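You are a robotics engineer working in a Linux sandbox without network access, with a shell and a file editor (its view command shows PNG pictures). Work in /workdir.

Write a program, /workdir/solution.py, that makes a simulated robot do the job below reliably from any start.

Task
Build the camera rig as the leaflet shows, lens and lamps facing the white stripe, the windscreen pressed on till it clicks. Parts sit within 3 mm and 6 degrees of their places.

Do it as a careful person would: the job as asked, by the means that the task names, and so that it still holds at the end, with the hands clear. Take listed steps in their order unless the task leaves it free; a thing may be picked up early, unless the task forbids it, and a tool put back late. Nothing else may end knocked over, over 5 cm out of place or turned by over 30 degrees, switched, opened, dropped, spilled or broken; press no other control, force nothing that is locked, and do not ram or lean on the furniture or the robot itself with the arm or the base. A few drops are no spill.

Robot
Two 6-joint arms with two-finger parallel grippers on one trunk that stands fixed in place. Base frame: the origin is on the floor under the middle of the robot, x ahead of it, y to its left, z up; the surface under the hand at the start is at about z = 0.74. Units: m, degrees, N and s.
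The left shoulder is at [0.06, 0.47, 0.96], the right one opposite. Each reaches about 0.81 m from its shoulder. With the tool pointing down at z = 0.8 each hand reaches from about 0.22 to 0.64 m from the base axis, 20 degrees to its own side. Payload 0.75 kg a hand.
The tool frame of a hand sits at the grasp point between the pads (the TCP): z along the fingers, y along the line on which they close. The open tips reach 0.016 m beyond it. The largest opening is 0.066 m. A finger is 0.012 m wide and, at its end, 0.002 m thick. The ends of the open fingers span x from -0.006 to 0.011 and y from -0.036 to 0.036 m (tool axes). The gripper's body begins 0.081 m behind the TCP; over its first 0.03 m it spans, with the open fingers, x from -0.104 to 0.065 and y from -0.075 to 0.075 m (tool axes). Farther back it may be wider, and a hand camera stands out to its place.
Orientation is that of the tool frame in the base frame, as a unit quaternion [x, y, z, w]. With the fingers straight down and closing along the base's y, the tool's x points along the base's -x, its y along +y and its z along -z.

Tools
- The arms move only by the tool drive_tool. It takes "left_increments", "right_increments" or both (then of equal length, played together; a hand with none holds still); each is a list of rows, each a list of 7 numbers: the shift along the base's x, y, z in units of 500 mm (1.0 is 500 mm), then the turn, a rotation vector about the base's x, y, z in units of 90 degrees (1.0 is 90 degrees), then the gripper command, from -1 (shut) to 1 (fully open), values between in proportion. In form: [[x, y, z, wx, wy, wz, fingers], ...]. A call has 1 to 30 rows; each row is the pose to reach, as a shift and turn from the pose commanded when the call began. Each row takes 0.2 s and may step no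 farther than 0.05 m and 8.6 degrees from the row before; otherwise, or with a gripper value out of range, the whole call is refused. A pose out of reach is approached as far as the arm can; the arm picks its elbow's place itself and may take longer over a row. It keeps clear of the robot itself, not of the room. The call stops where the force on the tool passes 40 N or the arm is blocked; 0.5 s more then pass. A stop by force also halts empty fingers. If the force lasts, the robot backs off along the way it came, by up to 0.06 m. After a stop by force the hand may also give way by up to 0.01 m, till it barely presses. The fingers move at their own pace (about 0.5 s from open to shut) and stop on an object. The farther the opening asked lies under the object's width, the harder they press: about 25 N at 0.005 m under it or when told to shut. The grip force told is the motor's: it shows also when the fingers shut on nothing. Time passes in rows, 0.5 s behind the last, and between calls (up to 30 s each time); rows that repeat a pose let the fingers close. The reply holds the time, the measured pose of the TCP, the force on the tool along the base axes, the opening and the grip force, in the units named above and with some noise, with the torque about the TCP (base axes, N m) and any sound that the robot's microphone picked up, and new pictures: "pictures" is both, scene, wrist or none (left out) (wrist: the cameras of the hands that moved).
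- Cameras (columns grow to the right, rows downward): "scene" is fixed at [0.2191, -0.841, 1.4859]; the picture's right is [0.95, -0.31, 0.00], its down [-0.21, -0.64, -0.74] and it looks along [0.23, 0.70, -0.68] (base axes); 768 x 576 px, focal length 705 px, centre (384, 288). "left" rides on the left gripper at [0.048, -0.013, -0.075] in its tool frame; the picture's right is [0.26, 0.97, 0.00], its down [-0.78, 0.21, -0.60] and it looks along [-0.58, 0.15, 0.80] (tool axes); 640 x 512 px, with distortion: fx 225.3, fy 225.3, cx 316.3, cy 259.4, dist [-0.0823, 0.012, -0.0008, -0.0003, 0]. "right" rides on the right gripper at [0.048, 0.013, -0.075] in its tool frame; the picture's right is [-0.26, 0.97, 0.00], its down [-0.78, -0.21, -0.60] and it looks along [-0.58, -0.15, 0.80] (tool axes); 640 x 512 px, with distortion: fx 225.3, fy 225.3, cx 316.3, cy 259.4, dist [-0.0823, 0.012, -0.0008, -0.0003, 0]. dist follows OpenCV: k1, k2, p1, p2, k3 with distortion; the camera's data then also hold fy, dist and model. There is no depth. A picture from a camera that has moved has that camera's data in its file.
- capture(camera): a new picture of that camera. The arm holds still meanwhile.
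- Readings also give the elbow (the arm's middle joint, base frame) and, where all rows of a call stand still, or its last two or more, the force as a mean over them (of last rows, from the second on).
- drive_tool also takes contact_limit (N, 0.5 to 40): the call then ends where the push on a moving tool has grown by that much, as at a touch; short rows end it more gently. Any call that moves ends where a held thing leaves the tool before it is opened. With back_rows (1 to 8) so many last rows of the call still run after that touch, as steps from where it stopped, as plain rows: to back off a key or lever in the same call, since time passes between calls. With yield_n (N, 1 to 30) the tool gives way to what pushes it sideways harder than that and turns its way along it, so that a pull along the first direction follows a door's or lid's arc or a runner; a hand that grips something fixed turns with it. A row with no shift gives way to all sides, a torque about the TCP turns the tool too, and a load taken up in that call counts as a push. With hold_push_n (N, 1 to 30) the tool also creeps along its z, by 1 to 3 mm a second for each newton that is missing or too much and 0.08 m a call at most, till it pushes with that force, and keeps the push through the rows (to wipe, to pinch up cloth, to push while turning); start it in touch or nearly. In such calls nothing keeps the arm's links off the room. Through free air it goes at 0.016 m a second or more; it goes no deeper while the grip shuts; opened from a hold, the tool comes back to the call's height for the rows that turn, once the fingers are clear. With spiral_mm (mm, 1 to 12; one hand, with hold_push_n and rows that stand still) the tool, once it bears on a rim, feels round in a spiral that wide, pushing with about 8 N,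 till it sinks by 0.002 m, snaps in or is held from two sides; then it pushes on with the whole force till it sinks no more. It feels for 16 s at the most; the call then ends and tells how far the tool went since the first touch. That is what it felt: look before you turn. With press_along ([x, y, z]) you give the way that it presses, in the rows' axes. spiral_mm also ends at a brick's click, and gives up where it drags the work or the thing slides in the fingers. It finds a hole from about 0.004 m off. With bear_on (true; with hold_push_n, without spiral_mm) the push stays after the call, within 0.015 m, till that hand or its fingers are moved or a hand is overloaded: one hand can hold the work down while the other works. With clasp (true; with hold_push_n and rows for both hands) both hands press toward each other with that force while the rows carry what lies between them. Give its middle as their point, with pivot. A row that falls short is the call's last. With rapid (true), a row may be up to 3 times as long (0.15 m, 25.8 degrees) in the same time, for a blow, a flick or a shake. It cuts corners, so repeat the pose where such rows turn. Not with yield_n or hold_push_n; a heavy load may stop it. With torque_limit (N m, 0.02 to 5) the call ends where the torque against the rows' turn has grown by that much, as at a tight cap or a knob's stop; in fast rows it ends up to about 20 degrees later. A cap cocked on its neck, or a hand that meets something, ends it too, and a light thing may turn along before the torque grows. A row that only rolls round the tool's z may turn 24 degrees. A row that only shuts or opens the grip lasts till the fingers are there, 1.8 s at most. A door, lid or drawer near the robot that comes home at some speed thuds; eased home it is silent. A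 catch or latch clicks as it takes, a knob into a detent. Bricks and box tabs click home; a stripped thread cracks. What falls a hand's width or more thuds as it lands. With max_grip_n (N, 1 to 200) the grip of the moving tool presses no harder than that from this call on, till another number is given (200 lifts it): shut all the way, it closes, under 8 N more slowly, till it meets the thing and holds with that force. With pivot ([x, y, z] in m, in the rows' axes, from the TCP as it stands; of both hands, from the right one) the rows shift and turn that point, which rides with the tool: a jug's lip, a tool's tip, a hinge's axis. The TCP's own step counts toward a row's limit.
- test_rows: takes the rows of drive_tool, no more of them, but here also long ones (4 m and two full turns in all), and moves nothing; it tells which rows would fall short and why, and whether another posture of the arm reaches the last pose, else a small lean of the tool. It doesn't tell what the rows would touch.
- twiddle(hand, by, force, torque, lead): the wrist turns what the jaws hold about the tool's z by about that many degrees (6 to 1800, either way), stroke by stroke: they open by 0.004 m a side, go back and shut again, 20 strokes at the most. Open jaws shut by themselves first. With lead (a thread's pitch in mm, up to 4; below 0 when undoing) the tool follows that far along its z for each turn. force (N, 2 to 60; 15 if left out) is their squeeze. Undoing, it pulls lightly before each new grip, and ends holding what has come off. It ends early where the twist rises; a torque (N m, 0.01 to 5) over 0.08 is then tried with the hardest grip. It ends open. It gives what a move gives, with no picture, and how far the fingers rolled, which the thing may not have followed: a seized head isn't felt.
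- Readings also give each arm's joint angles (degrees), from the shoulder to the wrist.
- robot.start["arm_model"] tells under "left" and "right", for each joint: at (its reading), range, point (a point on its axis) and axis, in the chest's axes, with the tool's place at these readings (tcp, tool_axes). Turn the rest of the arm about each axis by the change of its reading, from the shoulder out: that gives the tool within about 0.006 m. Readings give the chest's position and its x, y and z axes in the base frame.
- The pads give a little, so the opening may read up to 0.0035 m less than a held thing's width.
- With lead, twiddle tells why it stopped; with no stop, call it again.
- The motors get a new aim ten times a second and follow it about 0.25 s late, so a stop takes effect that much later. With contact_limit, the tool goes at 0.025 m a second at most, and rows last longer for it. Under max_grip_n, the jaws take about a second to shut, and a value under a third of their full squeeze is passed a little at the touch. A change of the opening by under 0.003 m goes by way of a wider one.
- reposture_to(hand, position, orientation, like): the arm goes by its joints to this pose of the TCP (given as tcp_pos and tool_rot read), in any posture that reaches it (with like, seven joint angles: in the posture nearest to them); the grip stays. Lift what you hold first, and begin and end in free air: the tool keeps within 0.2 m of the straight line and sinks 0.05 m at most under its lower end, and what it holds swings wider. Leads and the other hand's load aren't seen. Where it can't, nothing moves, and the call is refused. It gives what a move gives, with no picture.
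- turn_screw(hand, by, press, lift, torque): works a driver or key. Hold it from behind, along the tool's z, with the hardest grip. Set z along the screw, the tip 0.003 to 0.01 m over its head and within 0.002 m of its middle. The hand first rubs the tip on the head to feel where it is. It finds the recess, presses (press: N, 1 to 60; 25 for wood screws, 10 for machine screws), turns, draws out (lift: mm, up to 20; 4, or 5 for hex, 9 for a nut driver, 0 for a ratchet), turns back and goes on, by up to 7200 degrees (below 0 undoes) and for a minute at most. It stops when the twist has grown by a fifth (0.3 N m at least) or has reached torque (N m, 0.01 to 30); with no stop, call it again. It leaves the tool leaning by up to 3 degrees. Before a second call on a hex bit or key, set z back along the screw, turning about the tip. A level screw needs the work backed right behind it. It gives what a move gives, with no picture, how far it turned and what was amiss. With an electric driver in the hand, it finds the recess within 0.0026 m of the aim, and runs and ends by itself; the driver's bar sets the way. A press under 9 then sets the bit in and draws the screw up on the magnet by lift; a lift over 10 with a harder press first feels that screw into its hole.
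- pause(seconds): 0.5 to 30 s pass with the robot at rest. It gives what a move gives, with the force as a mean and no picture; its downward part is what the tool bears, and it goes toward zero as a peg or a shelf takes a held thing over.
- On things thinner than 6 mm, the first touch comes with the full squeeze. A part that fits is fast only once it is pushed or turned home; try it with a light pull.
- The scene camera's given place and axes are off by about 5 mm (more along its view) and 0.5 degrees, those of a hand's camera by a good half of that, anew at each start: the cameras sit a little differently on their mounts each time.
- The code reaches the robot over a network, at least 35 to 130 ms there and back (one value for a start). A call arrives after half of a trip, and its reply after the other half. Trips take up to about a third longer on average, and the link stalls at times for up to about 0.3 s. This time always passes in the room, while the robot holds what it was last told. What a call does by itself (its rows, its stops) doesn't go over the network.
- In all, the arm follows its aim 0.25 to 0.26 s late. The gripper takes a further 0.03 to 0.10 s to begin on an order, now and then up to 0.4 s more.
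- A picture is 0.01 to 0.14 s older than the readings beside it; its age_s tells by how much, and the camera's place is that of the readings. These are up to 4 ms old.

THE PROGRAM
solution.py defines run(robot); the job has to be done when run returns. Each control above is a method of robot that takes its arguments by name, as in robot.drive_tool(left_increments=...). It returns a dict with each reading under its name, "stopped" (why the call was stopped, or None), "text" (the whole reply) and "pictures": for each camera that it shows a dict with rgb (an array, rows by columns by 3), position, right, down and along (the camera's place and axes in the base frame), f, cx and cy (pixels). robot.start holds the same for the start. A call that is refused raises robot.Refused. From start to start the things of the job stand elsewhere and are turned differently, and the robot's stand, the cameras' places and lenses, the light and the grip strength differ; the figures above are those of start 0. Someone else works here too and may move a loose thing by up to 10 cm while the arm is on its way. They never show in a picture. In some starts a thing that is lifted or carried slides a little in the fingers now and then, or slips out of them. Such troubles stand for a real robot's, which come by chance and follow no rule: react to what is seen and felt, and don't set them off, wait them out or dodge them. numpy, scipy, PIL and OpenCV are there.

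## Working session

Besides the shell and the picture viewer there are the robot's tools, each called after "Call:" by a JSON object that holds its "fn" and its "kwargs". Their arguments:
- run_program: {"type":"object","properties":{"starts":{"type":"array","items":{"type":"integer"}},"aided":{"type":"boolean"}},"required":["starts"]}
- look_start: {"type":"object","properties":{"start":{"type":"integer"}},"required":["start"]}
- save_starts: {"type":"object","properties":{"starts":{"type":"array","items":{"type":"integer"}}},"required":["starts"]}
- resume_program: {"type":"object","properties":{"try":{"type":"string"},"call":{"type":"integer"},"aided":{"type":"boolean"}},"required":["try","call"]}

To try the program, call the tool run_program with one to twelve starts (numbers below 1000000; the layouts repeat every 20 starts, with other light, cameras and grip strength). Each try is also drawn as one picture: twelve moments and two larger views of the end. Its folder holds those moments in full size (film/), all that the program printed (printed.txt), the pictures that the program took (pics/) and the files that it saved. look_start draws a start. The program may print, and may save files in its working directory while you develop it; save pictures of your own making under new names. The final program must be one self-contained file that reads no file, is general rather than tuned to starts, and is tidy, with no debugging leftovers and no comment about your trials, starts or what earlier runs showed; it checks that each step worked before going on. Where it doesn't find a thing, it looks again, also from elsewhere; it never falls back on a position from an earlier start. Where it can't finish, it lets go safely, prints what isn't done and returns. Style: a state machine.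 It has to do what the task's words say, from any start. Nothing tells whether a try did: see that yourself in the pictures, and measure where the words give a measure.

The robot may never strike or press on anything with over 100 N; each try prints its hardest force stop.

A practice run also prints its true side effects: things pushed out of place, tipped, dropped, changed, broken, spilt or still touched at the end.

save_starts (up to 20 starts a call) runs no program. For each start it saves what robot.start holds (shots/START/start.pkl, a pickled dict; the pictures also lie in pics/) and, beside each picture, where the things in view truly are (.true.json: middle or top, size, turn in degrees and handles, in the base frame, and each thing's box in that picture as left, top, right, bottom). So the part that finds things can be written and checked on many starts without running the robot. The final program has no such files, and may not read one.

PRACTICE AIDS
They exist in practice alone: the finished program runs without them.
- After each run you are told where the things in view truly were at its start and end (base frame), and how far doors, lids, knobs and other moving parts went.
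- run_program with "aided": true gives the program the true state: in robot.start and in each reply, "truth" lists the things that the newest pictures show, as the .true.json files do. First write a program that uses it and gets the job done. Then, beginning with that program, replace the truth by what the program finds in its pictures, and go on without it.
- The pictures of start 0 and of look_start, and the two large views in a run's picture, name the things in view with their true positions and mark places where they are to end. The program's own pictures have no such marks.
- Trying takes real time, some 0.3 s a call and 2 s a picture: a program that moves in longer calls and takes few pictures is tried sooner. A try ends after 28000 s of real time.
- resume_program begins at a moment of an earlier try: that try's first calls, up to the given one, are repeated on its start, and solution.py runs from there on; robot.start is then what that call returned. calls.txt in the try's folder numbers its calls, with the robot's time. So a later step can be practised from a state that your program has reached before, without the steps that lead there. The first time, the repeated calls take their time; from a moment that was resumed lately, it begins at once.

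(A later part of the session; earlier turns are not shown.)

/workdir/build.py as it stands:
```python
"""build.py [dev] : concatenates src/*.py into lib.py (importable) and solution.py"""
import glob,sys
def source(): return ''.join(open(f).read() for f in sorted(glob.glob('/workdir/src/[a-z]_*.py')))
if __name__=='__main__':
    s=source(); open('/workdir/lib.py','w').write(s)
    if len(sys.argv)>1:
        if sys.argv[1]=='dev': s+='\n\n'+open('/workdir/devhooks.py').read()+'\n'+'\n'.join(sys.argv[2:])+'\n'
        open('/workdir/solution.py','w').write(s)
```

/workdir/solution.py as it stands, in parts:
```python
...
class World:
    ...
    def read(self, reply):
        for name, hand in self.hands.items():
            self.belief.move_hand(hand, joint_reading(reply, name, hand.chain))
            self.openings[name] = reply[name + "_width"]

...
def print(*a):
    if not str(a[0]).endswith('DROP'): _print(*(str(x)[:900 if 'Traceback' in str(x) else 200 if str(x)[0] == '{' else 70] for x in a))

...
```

Call:
{"fn": "run_program", "kwargs": {"starts": [241,243,247,249,250,245,251,252,254,255,256,258], "aided": true}}

```text
start 241: the program ran to its end; ended at 987 s after 372 calls; force stops 0; side effects: none; picture: runs/024_start241/film.png
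truly, at the start (base frame, m): rig base middle [0.529, -0.022, 0.751], turned 95.0 degrees; camera riser middle [0.299, 0.099, 0.758], turned -165.0 degrees; video camera middle [0.344, -0.01, 0.773], turned -94.0 degrees; blue battery middle [0.257, 0.438, 0.764], turned -39.0 degrees; memory drive middle [0.285, -0.154, 0.768], turned -91.0 degrees; microphone holder middle [0.373, 0.091, 0.757], turned -179.0 degrees; pencil microphone middle [0.428, 0.243, 0.772], turned 138.0 degrees; shutter remote middle [0.47, -0.409, 0.768], turned -15.0 degrees; lamp pole middle [0.395, 0.29, 0.788], turned -90.0 degrees; panel lamp middle [0.609, 0.404, 0.777], turned -80.0 degrees; amber filter middle [0.394, 0.38, 0.781], turned -90.0 degrees; blue battery middle [0.511, 0.297, 0.764], turned -87.0 degrees; lamp pole middle [0.355, -0.163, 0.788], turned -91.0 degrees; panel lamp middle [0.641, -0.347, 0.777], turned 41.0 degrees; amber filter middle [0.355, -0.253, 0.781], turned -91.0 degrees; blue battery middle [0.535, -0.341, 0.764], turned -138.0 degrees
truly, at the end (base frame, m): rig base middle [0.529, -0.022, 0.751], turned 95.0 degrees; camera riser middle [0.529, -0.022, 0.772], turned -85.0 degrees; video camera middle [0.544, -0.021, 0.813], turned 96.0 degrees; blue battery middle [0.512, 0.112, 0.884], turned -86.0 degrees; memory drive middle [0.533, -0.062, 0.846], turned -84.0 degrees; microphone holder middle [0.53, -0.026, 0.853], turned -174.0 degrees; pencil microphone middle [0.53, -0.026, 0.885], turned 35.0 degrees; shutter remote middle [0.552, 0.066, 0.776], turned 95.0 degrees; lamp pole middle [0.517, 0.113, 0.788], turned -86.0 degrees; panel lamp middle [0.517, 0.113, 0.853], turned 94.0 degrees; amber filter middle [0.528, 0.114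, 0.877], turned -86.0 degrees; blue battery middle [0.525, 0.014, 0.84], turned -84.0 degrees; lamp pole middle [0.541, -0.156, 0.788], turned -175.0 degrees; panel lamp middle [0.541, -0.156, 0.853], turned 95.0 degrees; amber filter middle [0.552, -0.155, 0.877], turned -85.0 degrees; blue battery middle [0.536, -0.157, 0.884], turned -85.0 degrees
right battery: stopped in row 17 (left hand): the held thing left the 
right battery: the part lies the other way round
The rig is built.
clock 987 calls 372 real 2352 cpu 348 mem 303 {'remote': 1, 'camera': 1, 'camera battery': 2, 'right battery': 3, 'left filter': 1}

start 243: the program ran to its end; ended at 1213 s after 443 calls; force stops 0; side effects: none; picture: runs/024_start243/film.png
truly, at the start (base frame, m): rig base middle [0.445, -0.056, 0.751], turned -103.0 degrees; camera riser middle [0.269, -0.004, 0.758], turned 101.0 degrees; video camera middle [0.249, -0.167, 0.773], turned -65.0 degrees; blue battery middle [0.523, 0.27, 0.764], turned -136.0 degrees; memory drive middle [0.259, -0.282, 0.768], turned -91.0 degrees; microphone holder middle [0.398, -0.268, 0.757], turned -72.0 degrees; pencil microphone middle [0.535, 0.174, 0.772], turned 120.0 degrees; shutter remote middle [0.422, -0.406, 0.768], turned -26.0 degrees; lamp pole middle [0.313, 0.184, 0.788], turned -97.0 degrees; panel lamp middle [0.283, 0.419, 0.777], turned -11.0 degrees; amber filter middle [0.323, 0.274, 0.781], turned -97.0 degrees; blue battery middle [0.434, 0.272, 0.764], turned -150.0 degrees; lamp pole middle [0.329, -0.291, 0.788], turned -91.0 degrees; panel lamp middle [0.532, -0.312, 0.777], turned -144.0 degrees; amber filter middle [0.329, -0.381, 0.781], turned -91.0 degrees; blue battery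 middle [0.355, -0.488, 0.764], turned 15.0 degrees
truly, at the end (base frame, m): rig base middle [0.445, -0.056, 0.751], turned -103.0 degrees; camera riser middle [0.445, -0.056, 0.772], turned 77.0 degrees; video camera middle [0.43, -0.053, 0.813], turned -102.0 degrees; blue battery middle [0.419, -0.188, 0.884], turned -103.0 degrees; memory drive middle [0.453, -0.017, 0.846], turned 78.0 degrees; microphone holder middle [0.446, -0.053, 0.853], turned -102.0 degrees; pencil microphone middle [0.446, -0.053, 0.885], turned 48.0 degrees; shutter remote middle [0.396, -0.132, 0.776], turned -103.0 degrees; lamp pole middle [0.475, 0.075, 0.788], turned -103.0 degrees; panel lamp middle [0.414, -0.187, 0.853], turned -103.0 degrees; amber filter middle [0.464, 0.077, 0.877], turned 77.0 degrees; blue battery middle [0.48, 0.074, 0.884], turned -103.0 degrees; lamp pole middle [0.414, -0.188, 0.788], turned -13.0 degrees; panel lamp middle [0.475, 0.075, 0.853], turned -103.0 degrees; amber filter middle [0.404, -0.185, 0.877], turned 77.0 degrees; blue battery middle [0.438, -0.091, 0.84], turned 78.0 degrees
remote: the part has slid in the fingers
right lamp: can't see how the part sits in the hand
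right lamp: can't see how the part sits in the hand
right lamp: the part has slid in the fingers
The rig is built.
clock 1213 calls 443 real 2760 cpu 432 mem 308 {'remote': 1, 'left lamp': 3, 'right lamp': 5, 'left battery': 2, 'right battery': 1, 'left filter': 2}

start 247: the program ran to its end; ended at 829 s after 321 calls; force stops 0; side effects: none; picture: runs/024_start247/film.png
truly, at the start (base frame, m): rig base middle [0.47, 0.05, 0.751], turned -90.0 degrees; camera riser middle [0.255, 0.04, 0.758], turned 101.0 degrees; video camera middle [0.341, 0.157, 0.773], turned -73.0 degrees; blue battery middle [0.572, 0.321, 0.764], turned 64.0 degrees; memory drive middle [0.264, -0.063, 0.768], turned -92.0 degrees; microphone holder middle [0.332, -0.272, 0.757], turned 123.0 degrees; pencil microphone middle [0.548, 0.265, 0.772], turned 24.0 degrees; shutter remote middle [0.538, -0.366, 0.768], turned 41.0 degrees; lamp pole middle [0.357, 0.314, 0.788], turned -82.0 degrees; panel lamp middle [0.622, 0.208, 0.777], turned 75.0 degrees; amber filter middle [0.343, 0.403, 0.781], turned -82.0 degrees; blue battery middle [0.523, 0.343, 0.764], turned -127.0 degrees; lamp pole middle [0.334, -0.074, 0.788], turned -92.0 degrees; panel lamp middle [0.599, 0.043, 0.777], turned -161.0 degrees; amber filter middle [0.332, -0.164, 0.781], turned -92.0 degrees; blue battery middle [0.373, -0.326, 0.764], turned -99.0 degrees
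truly, at the end (base frame, m): rig base middle [0.47, 0.05, 0.751], turned -90.0 degrees; camera riser middle [0.47, 0.05, 0.772], turned 90.0 degrees; video camera middle [0.455, 0.049, 0.813], turned -89.0 degrees; blue battery middle [0.475, 0.186, 0.884], turned 92.0 degrees; memory drive middle [0.47, 0.09, 0.846], turned -89.0 degrees; microphone holder middle [0.469, 0.052, 0.853], turned 1.0 degrees; pencil microphone middle [0.469, 0.052, 0.885], turned -23.0 degrees; shutter remote middle [0.44, -0.035, 0.776], turned 90.0 degrees; lamp pole middle [0.47, 0.185, 0.788], turned -89.0 degrees; panel lamp middle [0.47, 0.185, 0.853], turned -88.0 degrees; amber filter middle [0.458, 0.185, 0.877], turned -88.0 degrees; blue battery middle [0.471, 0.013, 0.84], turned 91.0 degrees; lamp pole middle [0.47, -0.085, 0.788], turned 1.0 degrees; panel lamp middle [0.47, -0.085, 0.853], turned -89.0 degrees; amber filter middle [0.458, -0.085, 0.877], turned -89.0 degrees; blue battery middle [0.475, -0.084, 0.884], turned -89.0 degrees
The rig is built.
clock 829 calls 321 real 2074 cpu 290 mem 309 {'riser': 2, 'right pole': 2}

start 249: the program ran to its end; ended at 1111 s after 406 calls; force stops 0; side effects: none; picture: runs/024_start249/film.png
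truly, at the start (base frame, m): rig base middle [0.482, 0.005, 0.751], turned -90.0 degrees; camera riser middle [0.335, 0.195, 0.758], turned -97.0 degrees; video camera middle [0.28, -0.029, 0.773], turned -84.0 degrees; blue battery middle [0.249, 0.166, 0.764], turned -148.0 degrees; memory drive middle [0.339, -0.235, 0.768], turned -88.0 degrees; microphone holder middle [0.249, -0.42, 0.757], turned 4.0 degrees; pencil microphone middle [0.534, 0.361, 0.772], turned -29.0 degrees; shutter remote middle [0.257, -0.248, 0.768], turned -13.0 degrees; lamp pole middle [0.44, 0.294, 0.788], turned -89.0 degrees; panel lamp middle [0.555, 0.245, 0.777], turned -63.0 degrees; amber filter middle [0.438, 0.384, 0.781], turned -89.0 degrees; blue battery middle [0.4, 0.215, 0.764], turned -80.0 degrees; lamp pole middle [0.41, -0.241, 0.788], turned -88.0 degrees; panel lamp middle [0.553, -0.322, 0.777], turned 82.0 degrees; amber filter middle [0.414, -0.331, 0.781], turned -88.0 degrees; blue battery middle [0.381, -0.452, 0.764], turned 59.0 degrees
truly, at the end (base frame, m): rig base middle [0.482, 0.005, 0.751], turned -90.0 degrees; camera riser middle [0.482, 0.004, 0.772], turned 91.0 degrees; video camera middle [0.467, 0.004, 0.813], turned -89.0 degrees; blue battery middle [0.488, -0.13, 0.884], turned 90.0 degrees; memory drive middle [0.482, 0.045, 0.846], turned 91.0 degrees; microphone holder middle [0.482, 0.007, 0.853], turned 91.0 degrees; pencil microphone middle [0.482, 0.007, 0.885], turned -143.0 degrees; shutter remote middle [0.453, -0.08, 0.776], turned -90.0 degrees; lamp pole middle [0.482, 0.139, 0.788], turned -89.0 degrees; panel lamp middle [0.482, 0.14, 0.853], turned -89.0 degrees; amber filter middle [0.47, 0.14, 0.877], turned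 -89.0 degrees; blue battery middle [0.487, 0.14, 0.884], turned -88.0 degrees; lamp pole middle [0.483, -0.13, 0.788], turned -90.0 degrees; panel lamp middle [0.483, -0.13, 0.853], turned -90.0 degrees; amber filter middle [0.472, -0.13, 0.877], turned -90.0 degrees; blue battery middle [0.483, -0.031, 0.84], turned -89.0 degrees
camera: stopped in row 8 (left hand): the held thing left the tool; th
camera: the part lies the other way round
SHIFT at camera battery
camera battery: the seat isn't where it was
The rig is built.
clock 1111 calls 406 real 2500 cpu 355 mem 299 {'riser': 2, 'camera': 3, 'drive': 2, 'camera battery': 3, 'holder': 3}

start 250: the program ran to its end; ended at 1051 s after 370 calls; force stops 0; side effects: none; picture: runs/024_start250/film.png
truly, at the start (base frame, m): rig base middle [0.52, 0.1, 0.751], turned -90.0 degrees; camera riser middle [0.405, 0.171, 0.758], turned -130.0 degrees; video camera middle [0.383, -0.007, 0.773], turned -65.0 degrees; blue battery middle [0.603, 0.381, 0.764], turned -69.0 degrees; memory drive middle [0.416, -0.154, 0.768], turned -102.0 degrees; microphone holder middle [0.317, -0.256, 0.757], turned -65.0 degrees; pencil microphone middle [0.331, 0.093, 0.772], turned -104.0 degrees; shutter remote middle [0.633, -0.281, 0.768], turned -115.0 degrees; lamp pole middle [0.479, 0.379, 0.788], turned -87.0 degrees; panel lamp middle [0.659, 0.213, 0.777], turned -98.0 degrees; amber filter middle [0.472, 0.469, 0.781], turned -87.0 degrees; blue battery middle [0.388, 0.275, 0.764], turned 118.0 degrees; lamp pole middle [0.483, -0.177, 0.788], turned -102.0 degrees; panel lamp middle [0.587, -0.145, 0.777], turned 99.0 degrees; amber filter middle [0.465, -0.265, 0.781], turned -102.0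 degrees; blue battery middle [0.298, -0.185, 0.764], turned 61.0 degrees
truly, at the end (base frame, m): rig base middle [0.52, 0.1, 0.751], turned -90.0 degrees; camera riser middle [0.52, 0.1, 0.772], turned -90.0 degrees; video camera middle [0.505, 0.1, 0.813], turned -90.0 degrees; blue battery middle [0.52, 0.064, 0.84], turned -90.0 degrees; memory drive middle [0.52, 0.14, 0.846], turned -90.0 degrees; microphone holder middle [0.52, 0.103, 0.853], turned 180.0 degrees; pencil microphone middle [0.52, 0.103, 0.885], turned -51.0 degrees; shutter remote middle [0.49, 0.015, 0.776], turned -90.0 degrees; lamp pole middle [0.52, 0.235, 0.788], turned -89.0 degrees; panel lamp middle [0.52, 0.235, 0.853], turned -89.0 degrees; amber filter middle [0.508, 0.234, 0.877], turned -89.0 degrees; blue battery middle [0.526, 0.235, 0.884], turned 91.0 degrees; lamp pole middle [0.52, -0.035, 0.788], turned -180.0 degrees; panel lamp middle [0.52, -0.035, 0.853], turned -90.0 degrees; amber filter middle [0.508, -0.035, 0.877], turned -90.0 degrees; blue battery middle [0.525, -0.034, 0.884], turned -89.0 degrees
SHIFT at drive
The rig is built.
clock 1051 calls 370 real 2479 cpu 378 mem 295 {'riser': 3, 'drive': 2, 'camera battery': 2, 'holder': 1, 'right lamp': 1, 'left filter': 2}

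start 245: the program ran to its end; ended at 1157 s after 396 calls; force stops 0; side effects: none; picture: runs/024_start245/film.png
truly, at the start (base frame, m): rig base middle [0.429, 0.051, 0.751], turned 90.0 degrees; camera riser middle [0.368, 0.386, 0.758], turned -86.0 degrees; video camera middle [0.254, 0.061, 0.773], turned -6.0 degrees; blue battery middle [0.445, 0.29, 0.764], turned -127.0 degrees; memory drive middle [0.271, -0.229, 0.768], turned -88.0 degrees; microphone holder middle [0.534, 0.125, 0.757], turned -45.0 degrees; pencil microphone middle [0.424, 0.412, 0.772], turned -52.0 degrees; shutter remote middle [0.43, -0.161, 0.768], turned 75.0 degrees; lamp pole middle [0.29, 0.273, 0.788], turned -88.0 degrees; panel lamp middle [0.558, 0.297, 0.777], turned -35.0 degrees; amber filter middle [0.285, 0.363, 0.781], turned -88.0 degrees; blue battery middle [0.215, 0.147, 0.764], turned -81.0 degrees; lamp pole middle [0.342, -0.235, 0.788], turned -88.0 degrees; panel lamp middle [0.542, -0.078, 0.777], turned -89.0 degrees; amber filter middle [0.346, -0.324, 0.781], turned -88.0 degrees; blue battery middle [0.259, -0.047, 0.764], turned -66.0 degrees
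truly, at the end (base frame, m): rig base middle [0.429, 0.051, 0.751], turned 90.0 degrees; camera riser middle [0.429, 0.051, 0.772], turned -90.0 degrees; video camera middle [0.444, 0.052, 0.813], turned 89.0 degrees; blue battery middle [0.43, 0.088, 0.84], turned -91.0 degrees; memory drive middle [0.428, 0.012, 0.846], turned 89.0 degrees; microphone holder middle [0.429, 0.048, 0.853], turned -91.0 degrees; pencil microphone middle [0.429, 0.048, 0.885], turned -161.0 degrees; shutter remote middle [0.459, 0.136, 0.776], turned -90.0 degrees; lamp pole middle [0.429, 0.186, 0.788], turned 0.0 degrees; panel lamp middle [0.428, -0.084, 0.853], turned 90.0 degrees; amber filter middle [0.441, 0.185, 0.877], turned 89.0 degrees; blue battery middle [0.425, 0.186, 0.884], turned -91.0 degrees; lamp pole middle [0.429, -0.084, 0.788], turned 0.0 degrees; panel lamp middle [0.43, 0.186, 0.853], turned 89.0 degrees; amber filter middle [0.439, -0.085, 0.877], turned -90.0 degrees; blue battery middle [0.423, -0.084, 0.884], turned -91.0 degrees
right lamp: the part has slipped out
right lamp: the part lies the other way round
right battery: the part lies the other way round
The rig is built.
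clock 1157 calls 396 real 2689 cpu 423 mem 298 {'remote': 1, 'camera': 2, 'microphone': 3, 'left lamp': 2, 'right lamp': 5, 'right battery': 3}

start 251: the program ran to its end; ended at 1114 s after 382 calls; force stops 0; side effects: none; picture: runs/024_start251/film.png
truly, at the start (base frame, m): rig base middle [0.459, -0.049, 0.751], turned -90.0 degrees; camera riser middle [0.304, 0.031, 0.758], turned 96.0 degrees; video camera middle [0.281, -0.106, 0.773], turned -100.0 degrees; blue battery middle [0.347, 0.096, 0.764], turned -142.0 degrees; memory drive middle [0.341, -0.277, 0.768], turned -87.0 degrees; microphone holder middle [0.379, -0.465, 0.757], turned 169.0 degrees; pencil microphone middle [0.364, -0.053, 0.772], turned -18.0 degrees; shutter remote middle [0.537, -0.26, 0.768], turned 175.0 degrees; lamp pole middle [0.445, 0.239, 0.788], turned -90.0 degrees; panel lamp middle [0.577, 0.157, 0.777], turned -180.0 degrees; amber filter middle [0.445, 0.329, 0.781], turned -90.0 degrees; blue battery middle [0.262, 0.157, 0.764], turned -112.0 degrees; lamp pole middle [0.412, -0.281, 0.788], turned -87.0 degrees; panel lamp middle [0.504, -0.332, 0.777], turned 114.0 degrees; amber filter middle [0.417, -0.371, 0.781], turned -87.0 degrees; blue battery middle [0.355, -0.121, 0.764], turned 110.0 degrees
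truly, at the end (base frame, m): rig base middle [0.459, -0.049, 0.751], turned -90.0 degrees; camera riser middle [0.459, -0.049, 0.772], turned 90.0 degrees; video camera middle [0.443, -0.049, 0.813], turned -89.0 degrees; blue battery middle [0.463, 0.086, 0.884], turned -87.0 degrees; memory drive middle [0.457, -0.009, 0.846], turned -89.0 degrees; microphone holder middle [0.458, -0.046, 0.853], turned -179.0 degrees; pencil microphone middle [0.459, -0.046, 0.885], turned 127.0 degrees; shutter remote middle [0.429, -0.134, 0.776], turned 90.0 degrees; lamp pole middle [0.458, 0.086, 0.788], turned -89.0 degrees; panel lamp middle [0.458, 0.086, 0.853], turned -87.0 degrees; amber filter middle [0.446, 0.085, 0.877], turned -87.0 degrees; blue battery middle [0.465, -0.184, 0.884], turned -90.0 degrees; lamp pole middle [0.46, -0.184, 0.788], turned -90.0 degrees; panel lamp middle [0.46, -0.184, 0.853], turned -90.0 degrees; amber filter middle [0.449, -0.184, 0.877], turned -90.0 degrees; blue battery middle [0.459, -0.084, 0.84], turned 91.0 degrees
The rig is built.
clock 1114 calls 382 real 2605 cpu 418 mem 309 {'camera': 2, 'microphone': 2, 'windscreen': 3, 'left lamp': 2, 'right lamp': 1}

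start 252: the program ran to its end; ended at 944 s after 358 calls; force stops 0; side effects: none; picture: runs/024_start252/film.png
truly, at the start (base frame, m): rig base middle [0.536, -0.008, 0.751], turned -86.0 degrees; camera riser middle [0.32, 0.146, 0.758], turned 161.0 degrees; video camera middle [0.36, -0.022, 0.773], turned 1.0 degrees; blue battery middle [0.295, 0.256, 0.764], turned -114.0 degrees; memory drive middle [0.356, -0.269, 0.768], turned -91.0 degrees; microphone holder middle [0.401, 0.08, 0.757], turned -167.0 degrees; pencil microphone middle [0.641, 0.2, 0.772], turned -48.0 degrees; shutter remote middle [0.398, -0.454, 0.768], turned 148.0 degrees; lamp pole middle [0.437, 0.243, 0.788], turned -100.0 degrees; panel lamp middle [0.613, 0.322, 0.777], turned 82.0 degrees; amber filter middle [0.452, 0.332, 0.781], turned -100.0 degrees; blue battery middle [0.594, 0.237, 0.764], turned -158.0 degrees; lamp pole middle [0.426, -0.278, 0.788], turned -91.0 degrees; panel lamp middle [0.609, -0.431, 0.777], turned 54.0 degrees; amber filter middle [0.425, -0.368, 0.781], turned -91.0 degrees; blue battery middle [0.375, -0.162, 0.764], turned -132.0 degrees
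truly, at the end (base frame, m): rig base middle [0.536, -0.008, 0.751], turned -86.0 degrees; camera riser middle [0.536, -0.008, 0.772], turned 94.0 degrees; video camera middle [0.52, -0.008, 0.813], turned -86.0 degrees; blue battery middle [0.55, -0.143, 0.884], turned 93.0 degrees; memory drive middle [0.533, 0.032, 0.846], turned -86.0 degrees; microphone holder middle [0.535, -0.005, 0.853], turned 94.0 degrees; pencil microphone middle [0.534, -0.005, 0.885], turned -89.0 degrees; shutter remote middle [0.512, -0.095, 0.776], turned 94.0 degrees; lamp pole middle [0.527, 0.126, 0.788], turned -86.0 degrees; panel lamp middle [0.527, 0.127, 0.853], turned -86.0 degrees; amber filter middle [0.516, 0.126, 0.877], turned -86.0 degrees; blue battery middle [0.533, 0.127, 0.884], turned -86.0 degrees; lamp pole middle [0.545, -0.143, 0.788], turned -87.0 degrees; panel lamp middle [0.545, -0.143, 0.853], turned -87.0 degrees; amber filter middle [0.533, -0.143, 0.877], turned -87.0 degrees; blue battery middle [0.537, -0.043, 0.84], turned 94.0 degrees
camera: stopped in row 8 (left hand): the held thing left the tool; th
right lamp: the part has slid in the fingers
right filter: stopped in row 9 (right hand): the held thing left the t
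The rig is built.
clock 944 calls 358 real 2227 cpu 316 mem 303 {'camera': 2, 'camera battery': 2, 'right lamp': 1, 'left battery': 2, 'right battery': 1, 'right filter': 2}

start 254: the program ran to its end; ended at 872 s after 349 calls; force stops 0; side effects: none; picture: runs/024_start254/film.png
truly, at the start (base frame, m): rig base middle [0.456, 0.036, 0.751], turned -91.0 degrees; camera riser middle [0.252, 0.173, 0.758], turned -112.0 degrees; video camera middle [0.27, 0.013, 0.773], turned 62.0 degrees; blue battery middle [0.46, 0.35, 0.764], turned -136.0 degrees; memory drive middle [0.242, -0.123, 0.768], turned -94.0 degrees; microphone holder middle [0.351, 0.15, 0.757], turned -45.0 degrees; pencil microphone middle [0.374, 0.254, 0.772], turned -4.0 degrees; shutter remote middle [0.309, -0.384, 0.768], turned 72.0 degrees; lamp pole middle [0.355, 0.344, 0.788], turned -91.0 degrees; panel lamp middle [0.454, 0.294, 0.777], turned 7.0 degrees; amber filter middle [0.355, 0.434, 0.781], turned -91.0 degrees; blue battery middle [0.432, 0.392, 0.764], turned 10.0 degrees; lamp pole middle [0.311, -0.137, 0.788], turned -94.0 degrees; panel lamp middle [0.423, -0.434, 0.777], turned -176.0 degrees; amber filter middle [0.305, -0.226, 0.781], turned -94.0 degrees; blue battery middle [0.529, -0.228, 0.764], turned 115.0 degrees
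truly, at the end (base frame, m): rig base middle [0.457, 0.036, 0.751], turned -91.0 degrees; camera riser middle [0.457, 0.036, 0.772], turned -92.0 degrees; video camera middle [0.442, 0.037, 0.813], turned -92.0 degrees; blue battery middle [0.465, 0.172, 0.884], turned -90.0 degrees; memory drive middle [0.458, 0.076, 0.846], turned -93.0 degrees; microphone holder middle [0.457, 0.039, 0.853], turned -93.0 degrees; pencil microphone middle [0.456, 0.039, 0.885], turned -82.0 degrees; shutter remote middle [0.425, -0.048, 0.776], turned 89.0 degrees; lamp pole middle [0.46, 0.171, 0.788], turned -1.0 degrees; panel lamp middle [0.46, 0.171, 0.853], turned -90.0 degrees; amber filter middle [0.448, 0.172, 0.877], turned -90.0 degrees; blue battery middle [0.459, -0.099, 0.884], turned -91.0 degrees; lamp pole middle [0.453, -0.099, 0.788], turned 179.0 degrees; panel lamp middle [0.453, -0.099, 0.853], turned -91.0 degrees; amber filter middle [0.442, -0.098, 0.877], turned -91.0 degrees; blue battery middle [0.456, 0.0, 0.84], turned -92.0 degrees
The rig is built.
clock 872 calls 349 real 2186 cpu 295 mem 297 {'camera': 2, 'camera battery': 2, 'right battery': 1}

start 255: the program ran to its end; ended at 967 s after 346 calls; force stops 0; side effects: none; picture: runs/024_start255/film.png
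truly, at the start (base frame, m): rig base middle [0.42, 0.1, 0.751], turned -90.0 degrees; camera riser middle [0.236, 0.25, 0.758], turned -76.0 degrees; video camera middle [0.25, 0.085, 0.773], turned -43.0 degrees; blue battery middle [0.303, 0.233, 0.764], turned 32.0 degrees; memory drive middle [0.224, -0.116, 0.768], turned -94.0 degrees; microphone holder middle [0.314, -0.042, 0.757], turned 15.0 degrees; pencil microphone middle [0.592, 0.278, 0.772], turned 169.0 degrees; shutter remote middle [0.446, -0.16, 0.768], turned 166.0 degrees; lamp pole middle [0.394, 0.362, 0.788], turned -116.0 degrees; panel lamp middle [0.553, 0.344, 0.777], turned 9.0 degrees; amber filter middle [0.432, 0.443, 0.781], turned -116.0 degrees; blue battery middle [0.243, 0.327, 0.764], turned 99.0 degrees; lamp pole middle [0.293, -0.129, 0.788], turned -94.0 degrees; panel lamp middle [0.366, -0.326, 0.777], turned -95.0 degrees; amber filter middle [0.288, -0.219, 0.781], turned -94.0 degrees; blue battery middle [0.367, -0.21, 0.764], turned 146.0 degrees
truly, at the end (base frame, m): rig base middle [0.42, 0.1, 0.751], turned -90.0 degrees; camera riser middle [0.42, 0.1, 0.772], turned -90.0 degrees; video camera middle [0.406, 0.099, 0.813], turned -90.0 degrees; blue battery middle [0.421, 0.063, 0.84], turned 90.0 degrees; memory drive middle [0.42, 0.139, 0.846], turned -90.0 degrees; microphone holder middle [0.42, 0.102, 0.853], turned 0.0 degrees; pencil microphone middle [0.42, 0.102, 0.885], turned 143.0 degrees; shutter remote middle [0.39, 0.015, 0.776], turned 90.0 degrees; lamp pole middle [0.42, 0.235, 0.788], turned -91.0 degrees; panel lamp middle [0.42, 0.235, 0.853], turned -91.0 degrees; amber filter middle [0.408, 0.235, 0.877], turned -91.0 degrees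; blue battery middle [0.425, 0.235, 0.884], turned 89.0 degrees; lamp pole middle [0.42, -0.035, 0.788], turned -90.0 degrees; panel lamp middle [0.42, -0.035, 0.853], turned -90.0 degrees; amber filter middle [0.409, -0.036, 0.877], turned -90.0 degrees; blue battery middle [0.425, -0.035, 0.884], turned -90.0 degrees
riser: stopped in row 7 (left hand): the held thing left the tool; the
The rig is built.
clock 967 calls 346 real 2294 cpu 319 mem 300 {'riser': 2, 'right pole': 3, 'left battery': 2, 'right battery': 2}

start 256: the program ran to its end; ended at 1186 s after 413 calls; force stops 0; side effects: none; picture: runs/024_start256/film.png
truly, at the start (base frame, m): rig base middle [0.533, -0.054, 0.751], turned -89.0 degrees; camera riser middle [0.254, 0.026, 0.758], turned -89.0 degrees; video camera middle [0.371, -0.113, 0.773], turned -166.0 degrees; blue battery middle [0.366, 0.053, 0.764], turned -152.0 degrees; memory drive middle [0.325, -0.282, 0.768], turned -90.0 degrees; microphone holder middle [0.355, -0.018, 0.757], turned -144.0 degrees; pencil microphone middle [0.32, 0.038, 0.772], turned 13.0 degrees; shutter remote middle [0.249, -0.171, 0.768], turned -155.0 degrees; lamp pole middle [0.39, 0.223, 0.788], turned -98.0 degrees; panel lamp middle [0.573, 0.251, 0.777], turned -114.0 degrees; amber filter middle [0.401, 0.312, 0.781], turned -98.0 degrees; blue battery middle [0.317, 0.126, 0.764], turned -22.0 degrees; lamp pole middle [0.395, -0.29, 0.788], turned -90.0 degrees; panel lamp middle [0.457, -0.492, 0.777], turned 166.0 degrees; amber filter middle [0.396, -0.38, 0.781], turned -90.0 degrees; blue battery middle [0.536, -0.262, 0.764], turned -149.0 degrees
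truly, at the end (base frame, m): rig base middle [0.533, -0.054, 0.751], turned -89.0 degrees; camera riser middle [0.533, -0.054, 0.772], turned 92.0 degrees; video camera middle [0.518, -0.055, 0.813], turned -88.0 degrees; blue battery middle [0.542, -0.19, 0.884], turned -88.0 degrees; memory drive middle [0.532, -0.015, 0.846], turned 92.0 degrees; microphone holder middle [0.533, -0.052, 0.853], turned -178.0 degrees; pencil microphone middle [0.533, -0.052, 0.885], turned 8.0 degrees; shutter remote middle [0.505, -0.14, 0.776], turned 91.0 degrees; lamp pole middle [0.536, -0.189, 0.788], turned 92.0 degrees; panel lamp middle [0.529, 0.081, 0.853], turned -89.0 degrees; amber filter middle [0.517, 0.081, 0.877], turned 91.0 degrees; blue battery middle [0.534, 0.081, 0.884], turned 91.0 degrees; lamp pole middle [0.53, 0.081, 0.788], turned 1.0 degrees; panel lamp middle [0.536, -0.189, 0.853], turned -88.0 degrees; amber filter middle [0.524, -0.19, 0.877], turned -88.0 degrees; blue battery middle [0.534, -0.091, 0.84], turned -88.0 degrees
SHIFT at microphone
microphone: something nearby may have moved
The rig is built.
clock 1186 calls 413 real 2658 cpu 399 mem 304 {'camera': 2, 'drive': 2, 'microphone': 2, 'left pole': 3, 'right pole': 1, 'left battery': 2, 'left filter': 2}

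start 258: the program ran to its end; ended at 975 s after 371 calls; force stops 0; side effects: none; picture: runs/024_start258/film.png
truly, at the start (base frame, m): rig base middle [0.47, 0.0, 0.751], turned -90.0 degrees; camera riser middle [0.355, -0.044, 0.758], turned -101.0 degrees; video camera middle [0.272, -0.122, 0.773], turned -90.0 degrees; blue battery middle [0.503, 0.349, 0.764], turned -37.0 degrees; memory drive middle [0.336, -0.228, 0.768], turned -95.0 degrees; microphone holder middle [0.25, 0.001, 0.757], turned -128.0 degrees; pencil microphone middle [0.608, 0.151, 0.772], turned 169.0 degrees; shutter remote middle [0.253, -0.26, 0.768], turned -162.0 degrees; lamp pole middle [0.335, 0.219, 0.788], turned -103.0 degrees; panel lamp middle [0.617, 0.378, 0.777], turned 159.0 degrees; amber filter middle [0.355, 0.307, 0.781], turned -103.0 degrees; blue battery middle [0.448, 0.306, 0.764], turned -76.0 degrees; lamp pole middle [0.405, -0.242, 0.788], turned -95.0 degrees; panel lamp middle [0.552, -0.452, 0.777], turned -145.0 degrees; amber filter middle [0.398, -0.332, 0.781], turned -95.0 degrees; blue battery middle [0.493, -0.211, 0.756], turned -1.0 degrees
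truly, at the end (base frame, m): rig base middle [0.47, 0.0, 0.751], turned -90.0 degrees; camera riser middle [0.47, 0.0, 0.772], turned -90.0 degrees; video camera middle [0.454, -0.001, 0.813], turned -90.0 degrees; blue battery middle [0.475, 0.135, 0.884], turned -90.0 degrees; memory drive middle [0.47, 0.039, 0.846], turned 90.0 degrees; microphone holder middle [0.469, 0.002, 0.853], turned -180.0 degrees; pencil microphone middle [0.469, 0.002, 0.885], turned 154.0 degrees; shutter remote middle [0.44, -0.085, 0.776], turned -90.0 degrees; lamp pole middle [0.47, 0.135, 0.788], turned -90.0 degrees; panel lamp middle [0.47, 0.135, 0.853], turned -90.0 degrees; amber filter middle [0.458, -0.135, 0.877], turned -90.0 degrees; blue battery middle [0.47, -0.037, 0.84], turned -90.0 degrees; lamp pole middle [0.47, -0.135, 0.788], turned -90.0 degrees; panel lamp middle [0.47, -0.135, 0.853], turned -90.0 degrees; amber filter middle [0.458, 0.135, 0.877], turned -90.0 degrees; blue battery middle [0.475, -0.136, 0.884], turned -90.0 degrees
right filter: the fingers missed the part
right filter: the fingers missed the part
The rig is built.
clock 975 calls 371 real 2286 cpu 331 mem 297 {'remote': 1, 'right battery': 1, 'left filter': 3, 'right filter': 3}
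```

View /workdir/runs/024_start249/film.png

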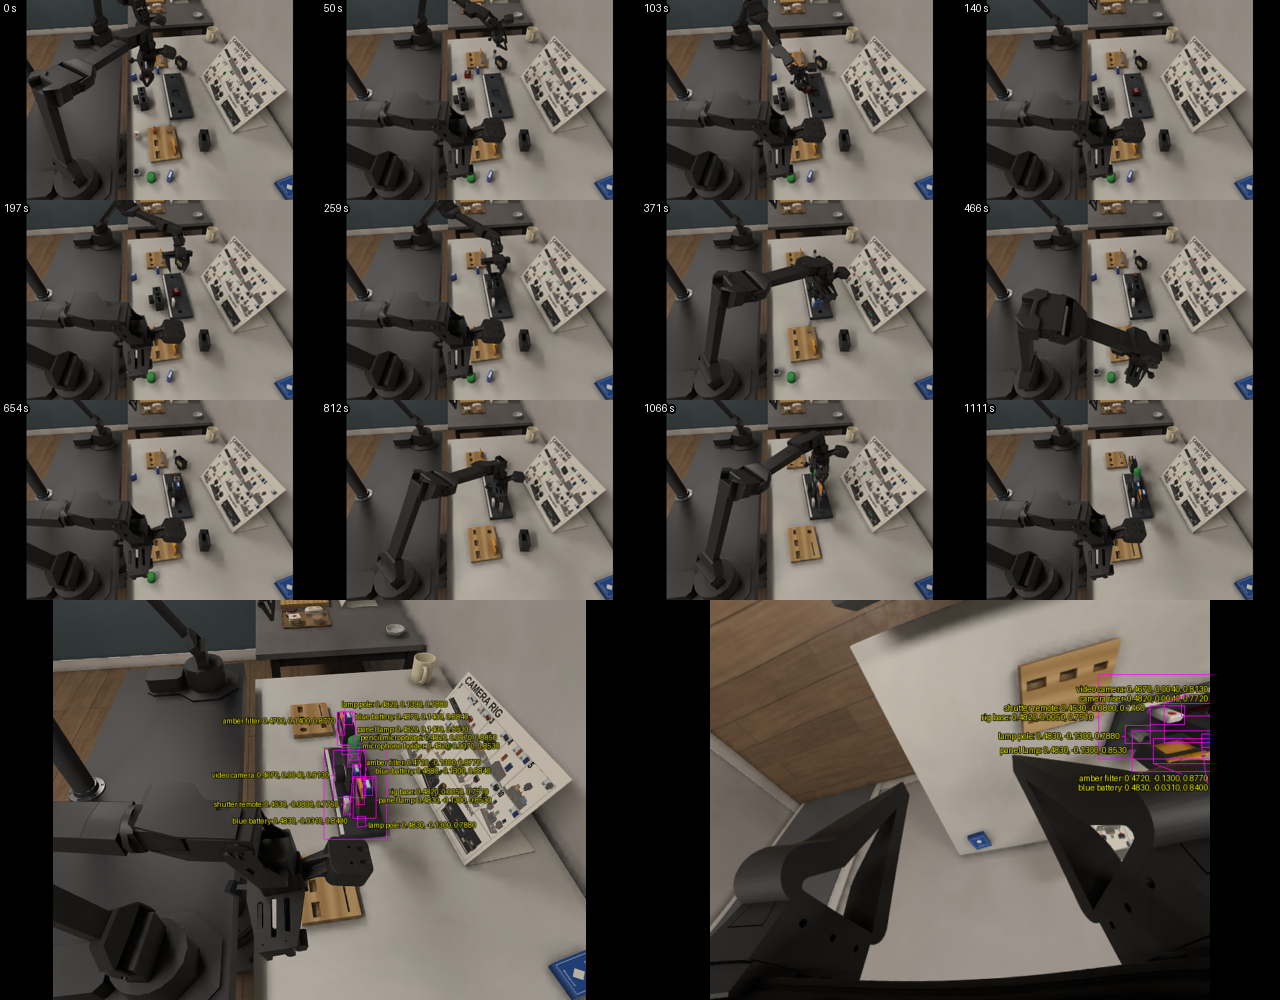

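```bash
cd /workdir && ./after.sh q; ls runs/024_start249; cat src/a_geometry.py src/h_arms.py
```

```text
## runs/024_start241
## runs/024_start243
## runs/024_start245
## runs/024_start247
## runs/024_start249
## runs/024_start250
## runs/024_start251
## runs/024_start252
## runs/024_start254
## runs/024_start255
## runs/024_start256
## runs/024_start258
calls.txt
film
film.png
log.pkl
pics
printed.txt
prog.py
solution.py
trace.txt
"""Builds the camera rig of the leaflet with two arms.

Every thing on the table has a wire model. One Kalman filter fits these models to the edges in
the pictures and learns at the same time how the hands and cameras differ from their readings.
A planner picks the hand and grasp for each part, with a stop on the table where one grasp won't
do. A state machine fetches, fits and checks the parts in the leaflet's order.
"""
import collections
import contextlib
import dataclasses
import enum
import functools
import itertools
from dataclasses import dataclass

import cv2
import numpy as np
from scipy.spatial import ConvexHull
from scipy.spatial.transform import Rotation

MM = 1e-3
DEG = np.pi / 180
TABLE_Z = 0.74
UP = np.array([0.0, 0.0, 1.0])
HANDS = ("left", "right")


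# ---------------------------------------------------------------- poses

def turn(vector):
    return Rotation.from_rotvec(np.reshape(vector, (-1, 3))).as_matrix().reshape(np.shape(vector) + (3,))


def axis_turn(axis, angle):
    """Rotation matrices about a coordinate axis; the angle may be an array."""
    angle = np.asarray(angle, float)
    R = np.zeros(angle.shape + (3, 3))
    i, j = (axis + 1) % 3, (axis + 2) % 3
    R[..., axis, axis] = 1
    R[..., i, i] = R[..., j, j] = np.cos(angle)
    R[..., j, i] = np.sin(angle)
    R[..., i, j] = -R[..., j, i]
    return R


def rot_x(angle):
    return axis_turn(0, angle)


def rot_y(angle):
    return axis_turn(1, angle)


def rot_z(angle):
    return axis_turn(2, angle)


def pose(R=np.eye(3), p=(0.0, 0.0, 0.0)):
    p = np.asarray(p, float)
    T = np.zeros(np.broadcast_shapes(R.shape[:-2], p.shape[:-1]) + (4, 4))
    T[..., :3, :3], T[..., :3, 3], T[..., 3, 3] = R, p, 1
    return T


def inv(T):
    R = np.swapaxes(T[..., :3, :3], -1, -2)
    return pose(R, -(R @ T[..., :3, 3:])[..., 0])


def apply(T, points):
    """Points moved by a pose, or rows of points by each of a stack of poses."""
    return points @ np.swapaxes(T[..., :3, :3], -1, -2) + (T[:3, 3] if T.ndim == 2 else T[..., None, :3, 3])


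def shifted(T, shift):
    return pose(T[..., :3, :3], T[..., :3, 3] + shift)


def backed(T, distance):
    """A tool pose drawn back along its fingers."""
    return shifted(T, -distance * T[..., :3, 2])


def nudge(T, twist):
    """T shifted by twist[:3] and turned about its own origin by twist[3:]."""
    return pose(turn(twist[..., 3:]) @ T[..., :3, :3], T[..., :3, 3] + twist[..., :3])


def gap(A, B):
    """The twist that nudges B to A."""
    return np.r_[A[:3, 3] - B[:3, 3], Rotation.from_matrix(A[:3, :3] @ B[:3, :3].T).as_rotvec()]


def lever(R, origin):
    """Maps a twist about origin, in the axes R, to a twist about the base frame's origin."""
    M = np.zeros((6, 6))
    M[:3, :3] = M[3:, 3:] = R
    M[:3, 3:] = np.cross(origin, R.T).T
    return M


def unit(v):
    return v / np.maximum(norm(v), 1e-12)[..., None]


def norm(v):
    return np.sqrt(np.einsum("...i,...i", v, v))


def in_batches(array, size=1000):
    """The rows of an array in pieces, so that work on them takes little memory."""
    return np.array_split(array, len(array) // size + 1)


def spread(*sigmas):
    """Six standard deviations, three in mm and three in degrees, in SI units."""
    values = np.repeat(sigmas, 3) if len(sigmas) == 2 else np.array(sigmas, float)
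    return values * np.repeat([MM, DEG], 3)


def aimed(heading, tilt):
    """The tool's rotation with the fingers leaning from straight down toward a heading."""
    return rot_z(heading) @ rot_y(np.pi - np.asarray(tilt))


# ---------------------------------------------------------------- arm kinematics

UPPER_ARM = np.array([0.0595, 0.0, 0.3])
FOREARM = 0.3
HAND_LENGTH = 0.1998
JOINT_LOW = np.array([-60, -70, 27, -130, 10, -171]) * DEG      # the part of each joint's range that is used
JOINT_HIGH = np.array([110, 67, 160, 130, 118, 171]) * DEG


class Chain:
    """Kinematics of one arm. Joint vectors and poses may be stacked."""

    def __init__(self, shoulder, sign):
        self.shoulder, self.sign = np.array(shoulder, float), sign

    def frames(self, q):
        """Elbow, wrist, tool pose and the six joint axes."""
        s = self.sign
        waist = rot_z(s * q[..., 0])
        upper = waist @ rot_y(q[..., 1])
        fore = upper @ rot_y(q[..., 2])
        rolled = fore @ rot_z(s * q[..., 3])
        R = rolled @ rot_y(q[..., 4]) @ rot_z(s * q[..., 5])
        elbow = self.shoulder + upper @ UPPER_ARM
        wrist = elbow + fore[..., 2] * FOREARM
        axes = [s * waist[..., 2], waist[..., 1], waist[..., 1], s * fore[..., 2], rolled[..., 1], s * R[..., 2]]
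        return elbow, wrist, pose(R, wrist + R[..., 2] * HAND_LENGTH), np.stack(axes, -2)

    def forward(self, q):
        return self.frames(q)[2]

    def pivots(self, elbow, wrist):
        return np.stack(np.broadcast_arrays(self.shoulder, self.shoulder, elbow, wrist, wrist, wrist), -2)

    def jacobian(self, q, point=None):
        """Twist per joint, about the TCP or another point that rides with the tool."""
        elbow, wrist, T, axes = self.frames(q)
        point = T[:3, 3] if point is None else point
        return np.r_[np.cross(axes, point - self.pivots(elbow, wrist)).T, axes.T]

    def weight_torque(self, q):
        """Rough torque of the arm's own weight on each joint."""
        elbow, wrist, T, axes = self.frames(q)
        links = ((0.8, (self.shoulder + elbow) / 2, 2), (0.7, (elbow + wrist) / 2, 3),
                 (1.0, wrist + T[..., :3, :3] @ [-0.01, 0, 0.09], 6))
        pivots, sideways = self.pivots(elbow, wrist), np.cross(axes, UP)
        return sum(9.81 * mass * ((centre[..., None, :] - pivots) * sideways).sum(-1) * (np.arange(6) < joints)
                   for mass, centre, joints in links)

    def inverse(self, T):
        """Joint angles with the elbow up; NaN where the pose is out of reach."""
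        w = T[..., :3, 3] - T[..., :3, 2] * HAND_LENGTH - self.shoulder
        upper, offset = norm(UPPER_ARM), np.arctan2(UPPER_ARM[0], UPPER_ARM[2])
        cosine = (norm(w) ** 2 - upper ** 2 - FOREARM ** 2) / (2 * upper * FOREARM)
        cosine = np.where(np.abs(cosine) <= 1, cosine, np.nan)
        bend = np.arccos(cosine)
        waist = np.arctan2(w[..., 1], w[..., 0])
        shoulder = (np.arctan2(norm(w[..., :2]), w[..., 2]) - offset
                    - np.arctan2(FOREARM * np.sin(bend), upper + FOREARM * cosine))
        M = np.swapaxes(rot_z(waist) @ rot_y(shoulder + bend + offset), -1, -2) @ T[..., :3, :3]
        return np.stack([self.sign * waist, shoulder, bend + offset,
                         self.sign * np.arctan2(M[..., 1, 2], M[..., 0, 2]),
                         np.arccos(M[..., 2, 2].clip(-1, 1)),
                         self.sign * np.arctan2(M[..., 2, 1], -M[..., 2, 0])], -1)

    @staticmethod
    def leeway(q):
        """Smallest distance of a joint from its limit or from a singular posture."""
        return np.nan_to_num(np.minimum(q - JOINT_LOW, JOINT_HIGH - q).min(-1), nan=-1.0)


# ---------------------------------------------------------------- moving the arms

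FRICTION = np.array([0.17, 0.33, 0.36, 0.15, 0.2, 0.12]) * DEG        # by how much each joint trails its command
LOAD_FRICTION = np.array([0, 0.06, 0, 0, 0, 0]) * DEG                 # and by how much more per N m
STIFFNESS = np.array([43.0, 280.0, 227.0, 12.0, 38.0, 10.0])          # N m per radian
SAG, SAG_AT_REST = np.array([[0, 0.19, 0, 0, 0, 0], [0, 0.4, -0.25, 0, 0, 0]]) * DEG     # per N m, and without load
TURNING_ERROR, RUNNING_ERROR = 0.12 * DEG, 0.025 * DEG              # of a joint that turns round, or goes on
OVERRUN = np.array([10, 2.5, 10, 10, 4, 3]) * DEG                   # how far a move may leave the planned ranges
ROWS_PER_CALL = 20


class Setback(Exception):
    """A step didn't go as planned."""


def eased(chain, path):
    """The path with its last row drawn out, so that the joints don't swing past their aim."""
    twist = gap(*chain.forward(path[-2:]))
    length = norm(twist[:3]) + 0.2 * norm(twist[3:])
    shares = [0.6, 0.88] if length > 20 * MM else [0.75] if length > 7 * MM else []
    return np.r_[path[:-1], path[-2] + np.outer(shares + [1], path[-1] - path[-2])]


class Arm:
    """Turns paths of joint readings into commands that make up for the joints' friction and load."""

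    def __init__(self, name, hand):
        self.name, self.hand, self.opening = name, hand, FULL_OPENING
        self.lead = np.zeros(6)     # commanded less read joint angles
        self.play = np.zeros(6)     # the part of the lead that friction takes up

    @property
    def command(self):
        return self.hand.q + self.lead

    def friction(self, q):
        return FRICTION + LOAD_FRICTION * np.abs(self.hand.chain.weight_torque(q))

    def along(self, path, exact=True):
        """Commands for a path; on an exact path a joint that turns round first takes up its play."""
        q, load, commands = self.hand.q, self.lead - self.play, [self.command]
        for target in path:
            play = np.where(np.abs(target - q) > 0.01 * DEG, np.sign(target - q) * self.friction(target), self.play)
            if exact and np.abs(play - self.play).max() > 0.6 * DEG:
                commands.append(q + load + play)
            commands.append(target + load + play)
            q, self.play = target, play
        return eased(self.hand.chain, resample(self.hand.chain, commands, 0.9))[1:]

    def readings(self, tools):
        path = self.hand.reading_for(np.asarray(tools))
        if not ((path > JOINT_LOW - OVERRUN) & (path < JOINT_HIGH + OVERRUN)).all():
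            raise Setback("out of reach")
        return path

    def line(self, goals, pace):
        """Joint readings along straight lines through poses of the tool, `pace` apart."""
        start, tools = self.hand.place(), []
        for goal in goals:
            twist = gap(goal, start)
            count = int(np.ceil(max(norm(twist[:3]) / pace, norm(twist[3:]) / (6 * DEG), 1)))
            tools += [nudge(start, twist * k / count) for k in range(1, count + 1)]
            start = goal
        return self.readings(tools)

    def fine_step(self, goal, point, ahead, sigma):
        """Readings that bring the tool near the goal most surely, judged at a point that rides with the tool.

        Joints that would have to turn round, now or for the way ahead, stay put where the others can do without.
        """
        chain, q = self.hand.chain, self.hand.q
        wanted, further = self.readings([goal, shifted(goal, 6 * MM * ahead)]) - q
        further -= wanted
        A = chain.jacobian(q, apply(chain.forward(q), point))
        A[:3] -= np.outer(ahead, ahead) @ A[:3] * (1 - sigma[0] / sigma[2])
        A /= np.r_[[sigma[0]] * 3, sigma[3:]][:, None]
        options = []
        for free in map(np.array, itertools.product((False, True), repeat=6)):
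            step = np.zeros(6)
            step[free] = np.linalg.lstsq(A[:, free], A @ wanted, rcond=None)[0]
            now = free * np.where(step * self.play > 0, RUNNING_ERROR, TURNING_ERROR)
            later = (np.where(free, step, self.play) * further < 0) * np.minimum(np.abs(further), TURNING_ERROR)
            options.append((norm(A @ (step - wanted)) ** 2 + (A ** 2).sum(0) @ (now ** 2 + later ** 2), step))
        return q + min(options, key=lambda option: option[0])[1]

    def pushing(self, force, point):
        """The lead with which the tool pushes with a force at a point that rides with it."""
        chain, q = self.hand.chain, self.hand.q
        bend = chain.jacobian(q, apply(chain.forward(q), point))[:3].T @ force / STIFFNESS
        return bend + np.tanh(bend / self.friction(q)) * self.friction(q)

    def rows(self, commands):
        """The rows of a drive, raised by what the shoulder sags under the arm's weight."""
        chain, q = self.hand.chain, np.r_[[self.command], commands]
        start, *tools = chain.forward(q - SAG * chain.weight_torque(q) + SAG_AT_REST)
        units, grip = np.repeat([0.5, np.pi / 2], 3), 2 * self.opening / FULL_OPENING - 1
        return [[*(gap(T, start) / units).tolist(), float(grip)] for T in tools]


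class Driver:
    """Plays commands on the robot and keeps the world's readings up to date."""

    def __init__(self, robot, world):
        self.robot, self.world = robot, world
        self.arms = {name: Arm(name, hand) for name, hand in world.hands.items()}
        self.heard_click = False

    def play(self, commands, look=False, **options):
        """Plays the commands of one arm or both; for a picture they rest a moment longer."""
        count = max(map(len, commands.values())) + look
        for first in range(0, count, ROWS_PER_CALL):
            numbers = np.arange(first, min(first + ROWS_PER_CALL, count))
            chunk = {self.arms[name]: path[numbers.clip(0, len(path) - 1)] for name, path in commands.items()}
            reply = self.robot.drive_tool(pictures="wrist" if look and numbers[-1] == count - 1 else "none", **options,
                                          **{arm.name + "_increments": arm.rows(path) for arm, path in chunk.items()})
            self.world.read(reply)
            self.heard_click |= any(word in str(reply.get("heard")) for word in ("snap", "click"))
            for arm, path in chunk.items():
                arm.lead = path[-1] - arm.hand.q
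                if reply["stopped"]:
                    arm.lead, arm.play = np.zeros((2, 6))
            if reply["stopped"]:
                raise Setback(reply["stopped"])
        return reply

    def travel(self, paths, look=False, exact=False):
        """Moves through free air, after which the lead is all friction."""
        reply = self.play({name: self.arms[name].along(path, exact) for name, path in paths.items()}, look)
        for name in paths:
            self.arms[name].lead = self.arms[name].play.copy()
        return reply

    def glide(self, name, goals, look=False, pace=15 * MM):
        """Moves along straight lines that end in free air."""
        return self.travel({name: self.arms[name].line(goals, pace)}, look, exact=True)

    def slide(self, name, goals):
        """Moves slowly along straight lines that end in touch."""
        arm = self.arms[name]
        return self.play({name: arm.along(arm.line(goals, 8 * MM))})

    def creep(self, name, goal, point, ahead, sigma, look=False):
        arm = self.arms[name]
        before, target = arm.hand.q, arm.fine_step(goal, point, ahead, sigma)
        reply = self.play({name: arm.along([target])}, look)
        stuck = (arm.hand.q - before) * (target - before) < 0.3 * (target - before) ** 2
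        arm.play -= stuck * np.sign(arm.play) * 0.08 * DEG
        return reply

    def push(self, name, force, point, look=False):
        """Pushes with a force, or relaxes the arm if that is zero."""
        arm = self.arms[name]
        lead, friction = arm.pushing(force, point), arm.friction(arm.hand.q)
        arm.play = lead.clip(-friction, friction)
        return self.play({name: resample(arm.hand.chain, [arm.command, arm.hand.q + lead], 0.25)[1:]}, look)

    def grip(self, name, opening, look=False):
        arm = self.arms[name]
        arm.opening = min(opening, FULL_OPENING)
        return self.play({name: np.array([arm.command] * 2)}, look)
```

```bash
cd /workdir && python build.py final && wc solution.py && awk 'length>120' solution.py | wc -l; grep -n -i -E "truth|aided|debug|todo|open\(|pickle|start [0-9]|run [0-9]|trial|earlier|print\(|import |\.save|imwrite|time\." solution.py | cut -c1-150; python -m pyflakes solution.py 2>&1 | head; python - <<'E'
import ast,re
s=open('/workdir/solution.py').read();t=ast.parse(s)
names=[n.name for n in ast.walk(t) if isinstance(n,(ast.FunctionDef,ast.ClassDef))]
names+=[x.id for n in t.body if isinstance(n,ast.Assign) for tg in n.targets for x in ast.walk(tg) if isinstance(x,ast.Name)]
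print('used once:',[n for n in set(names) if len(re.findall(r'\b'+n+r'\b',s))==1])
E
```

```text
  2689  16448 136860 solution.py
0
8:import collections
9:import contextlib
10:import dataclasses
11:import enum
12:import functools
13:import itertools
14:from dataclasses import dataclass
16:import cv2
17:import numpy as np
18:from scipy.spatial import ConvexHull
19:from scipy.spatial.transform import Rotation
1042:    def trial(self, view, shape, place, sigma, but=(), about=None):
1359:    share, place = world.trial(view, body.shape, place, sigma, [body], about)
1430:                place = world.trial(view, shape, place, spread(8.0, 3.0))[1]
1853:    def lookout(self, point, earlier=()):
1854:        """A hand and joint readings from which its camera has a point in view, away from the earlier eyes."""
1865:            for eye in earlier:
2147:                print(f"{self.step.name if self.step else 'look round'}: {setback}")
2679:        print("Not done: " + ", ".join(undone) if undone else "The rig is built.")
python3.13: No module named pyflakes
used once: ['survey', '__getitem__', 'insert', 'recover', 'set_down', 'choose', 'carry', 'approach', 'press_home', 'finish', 'check', 'inspect']
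```

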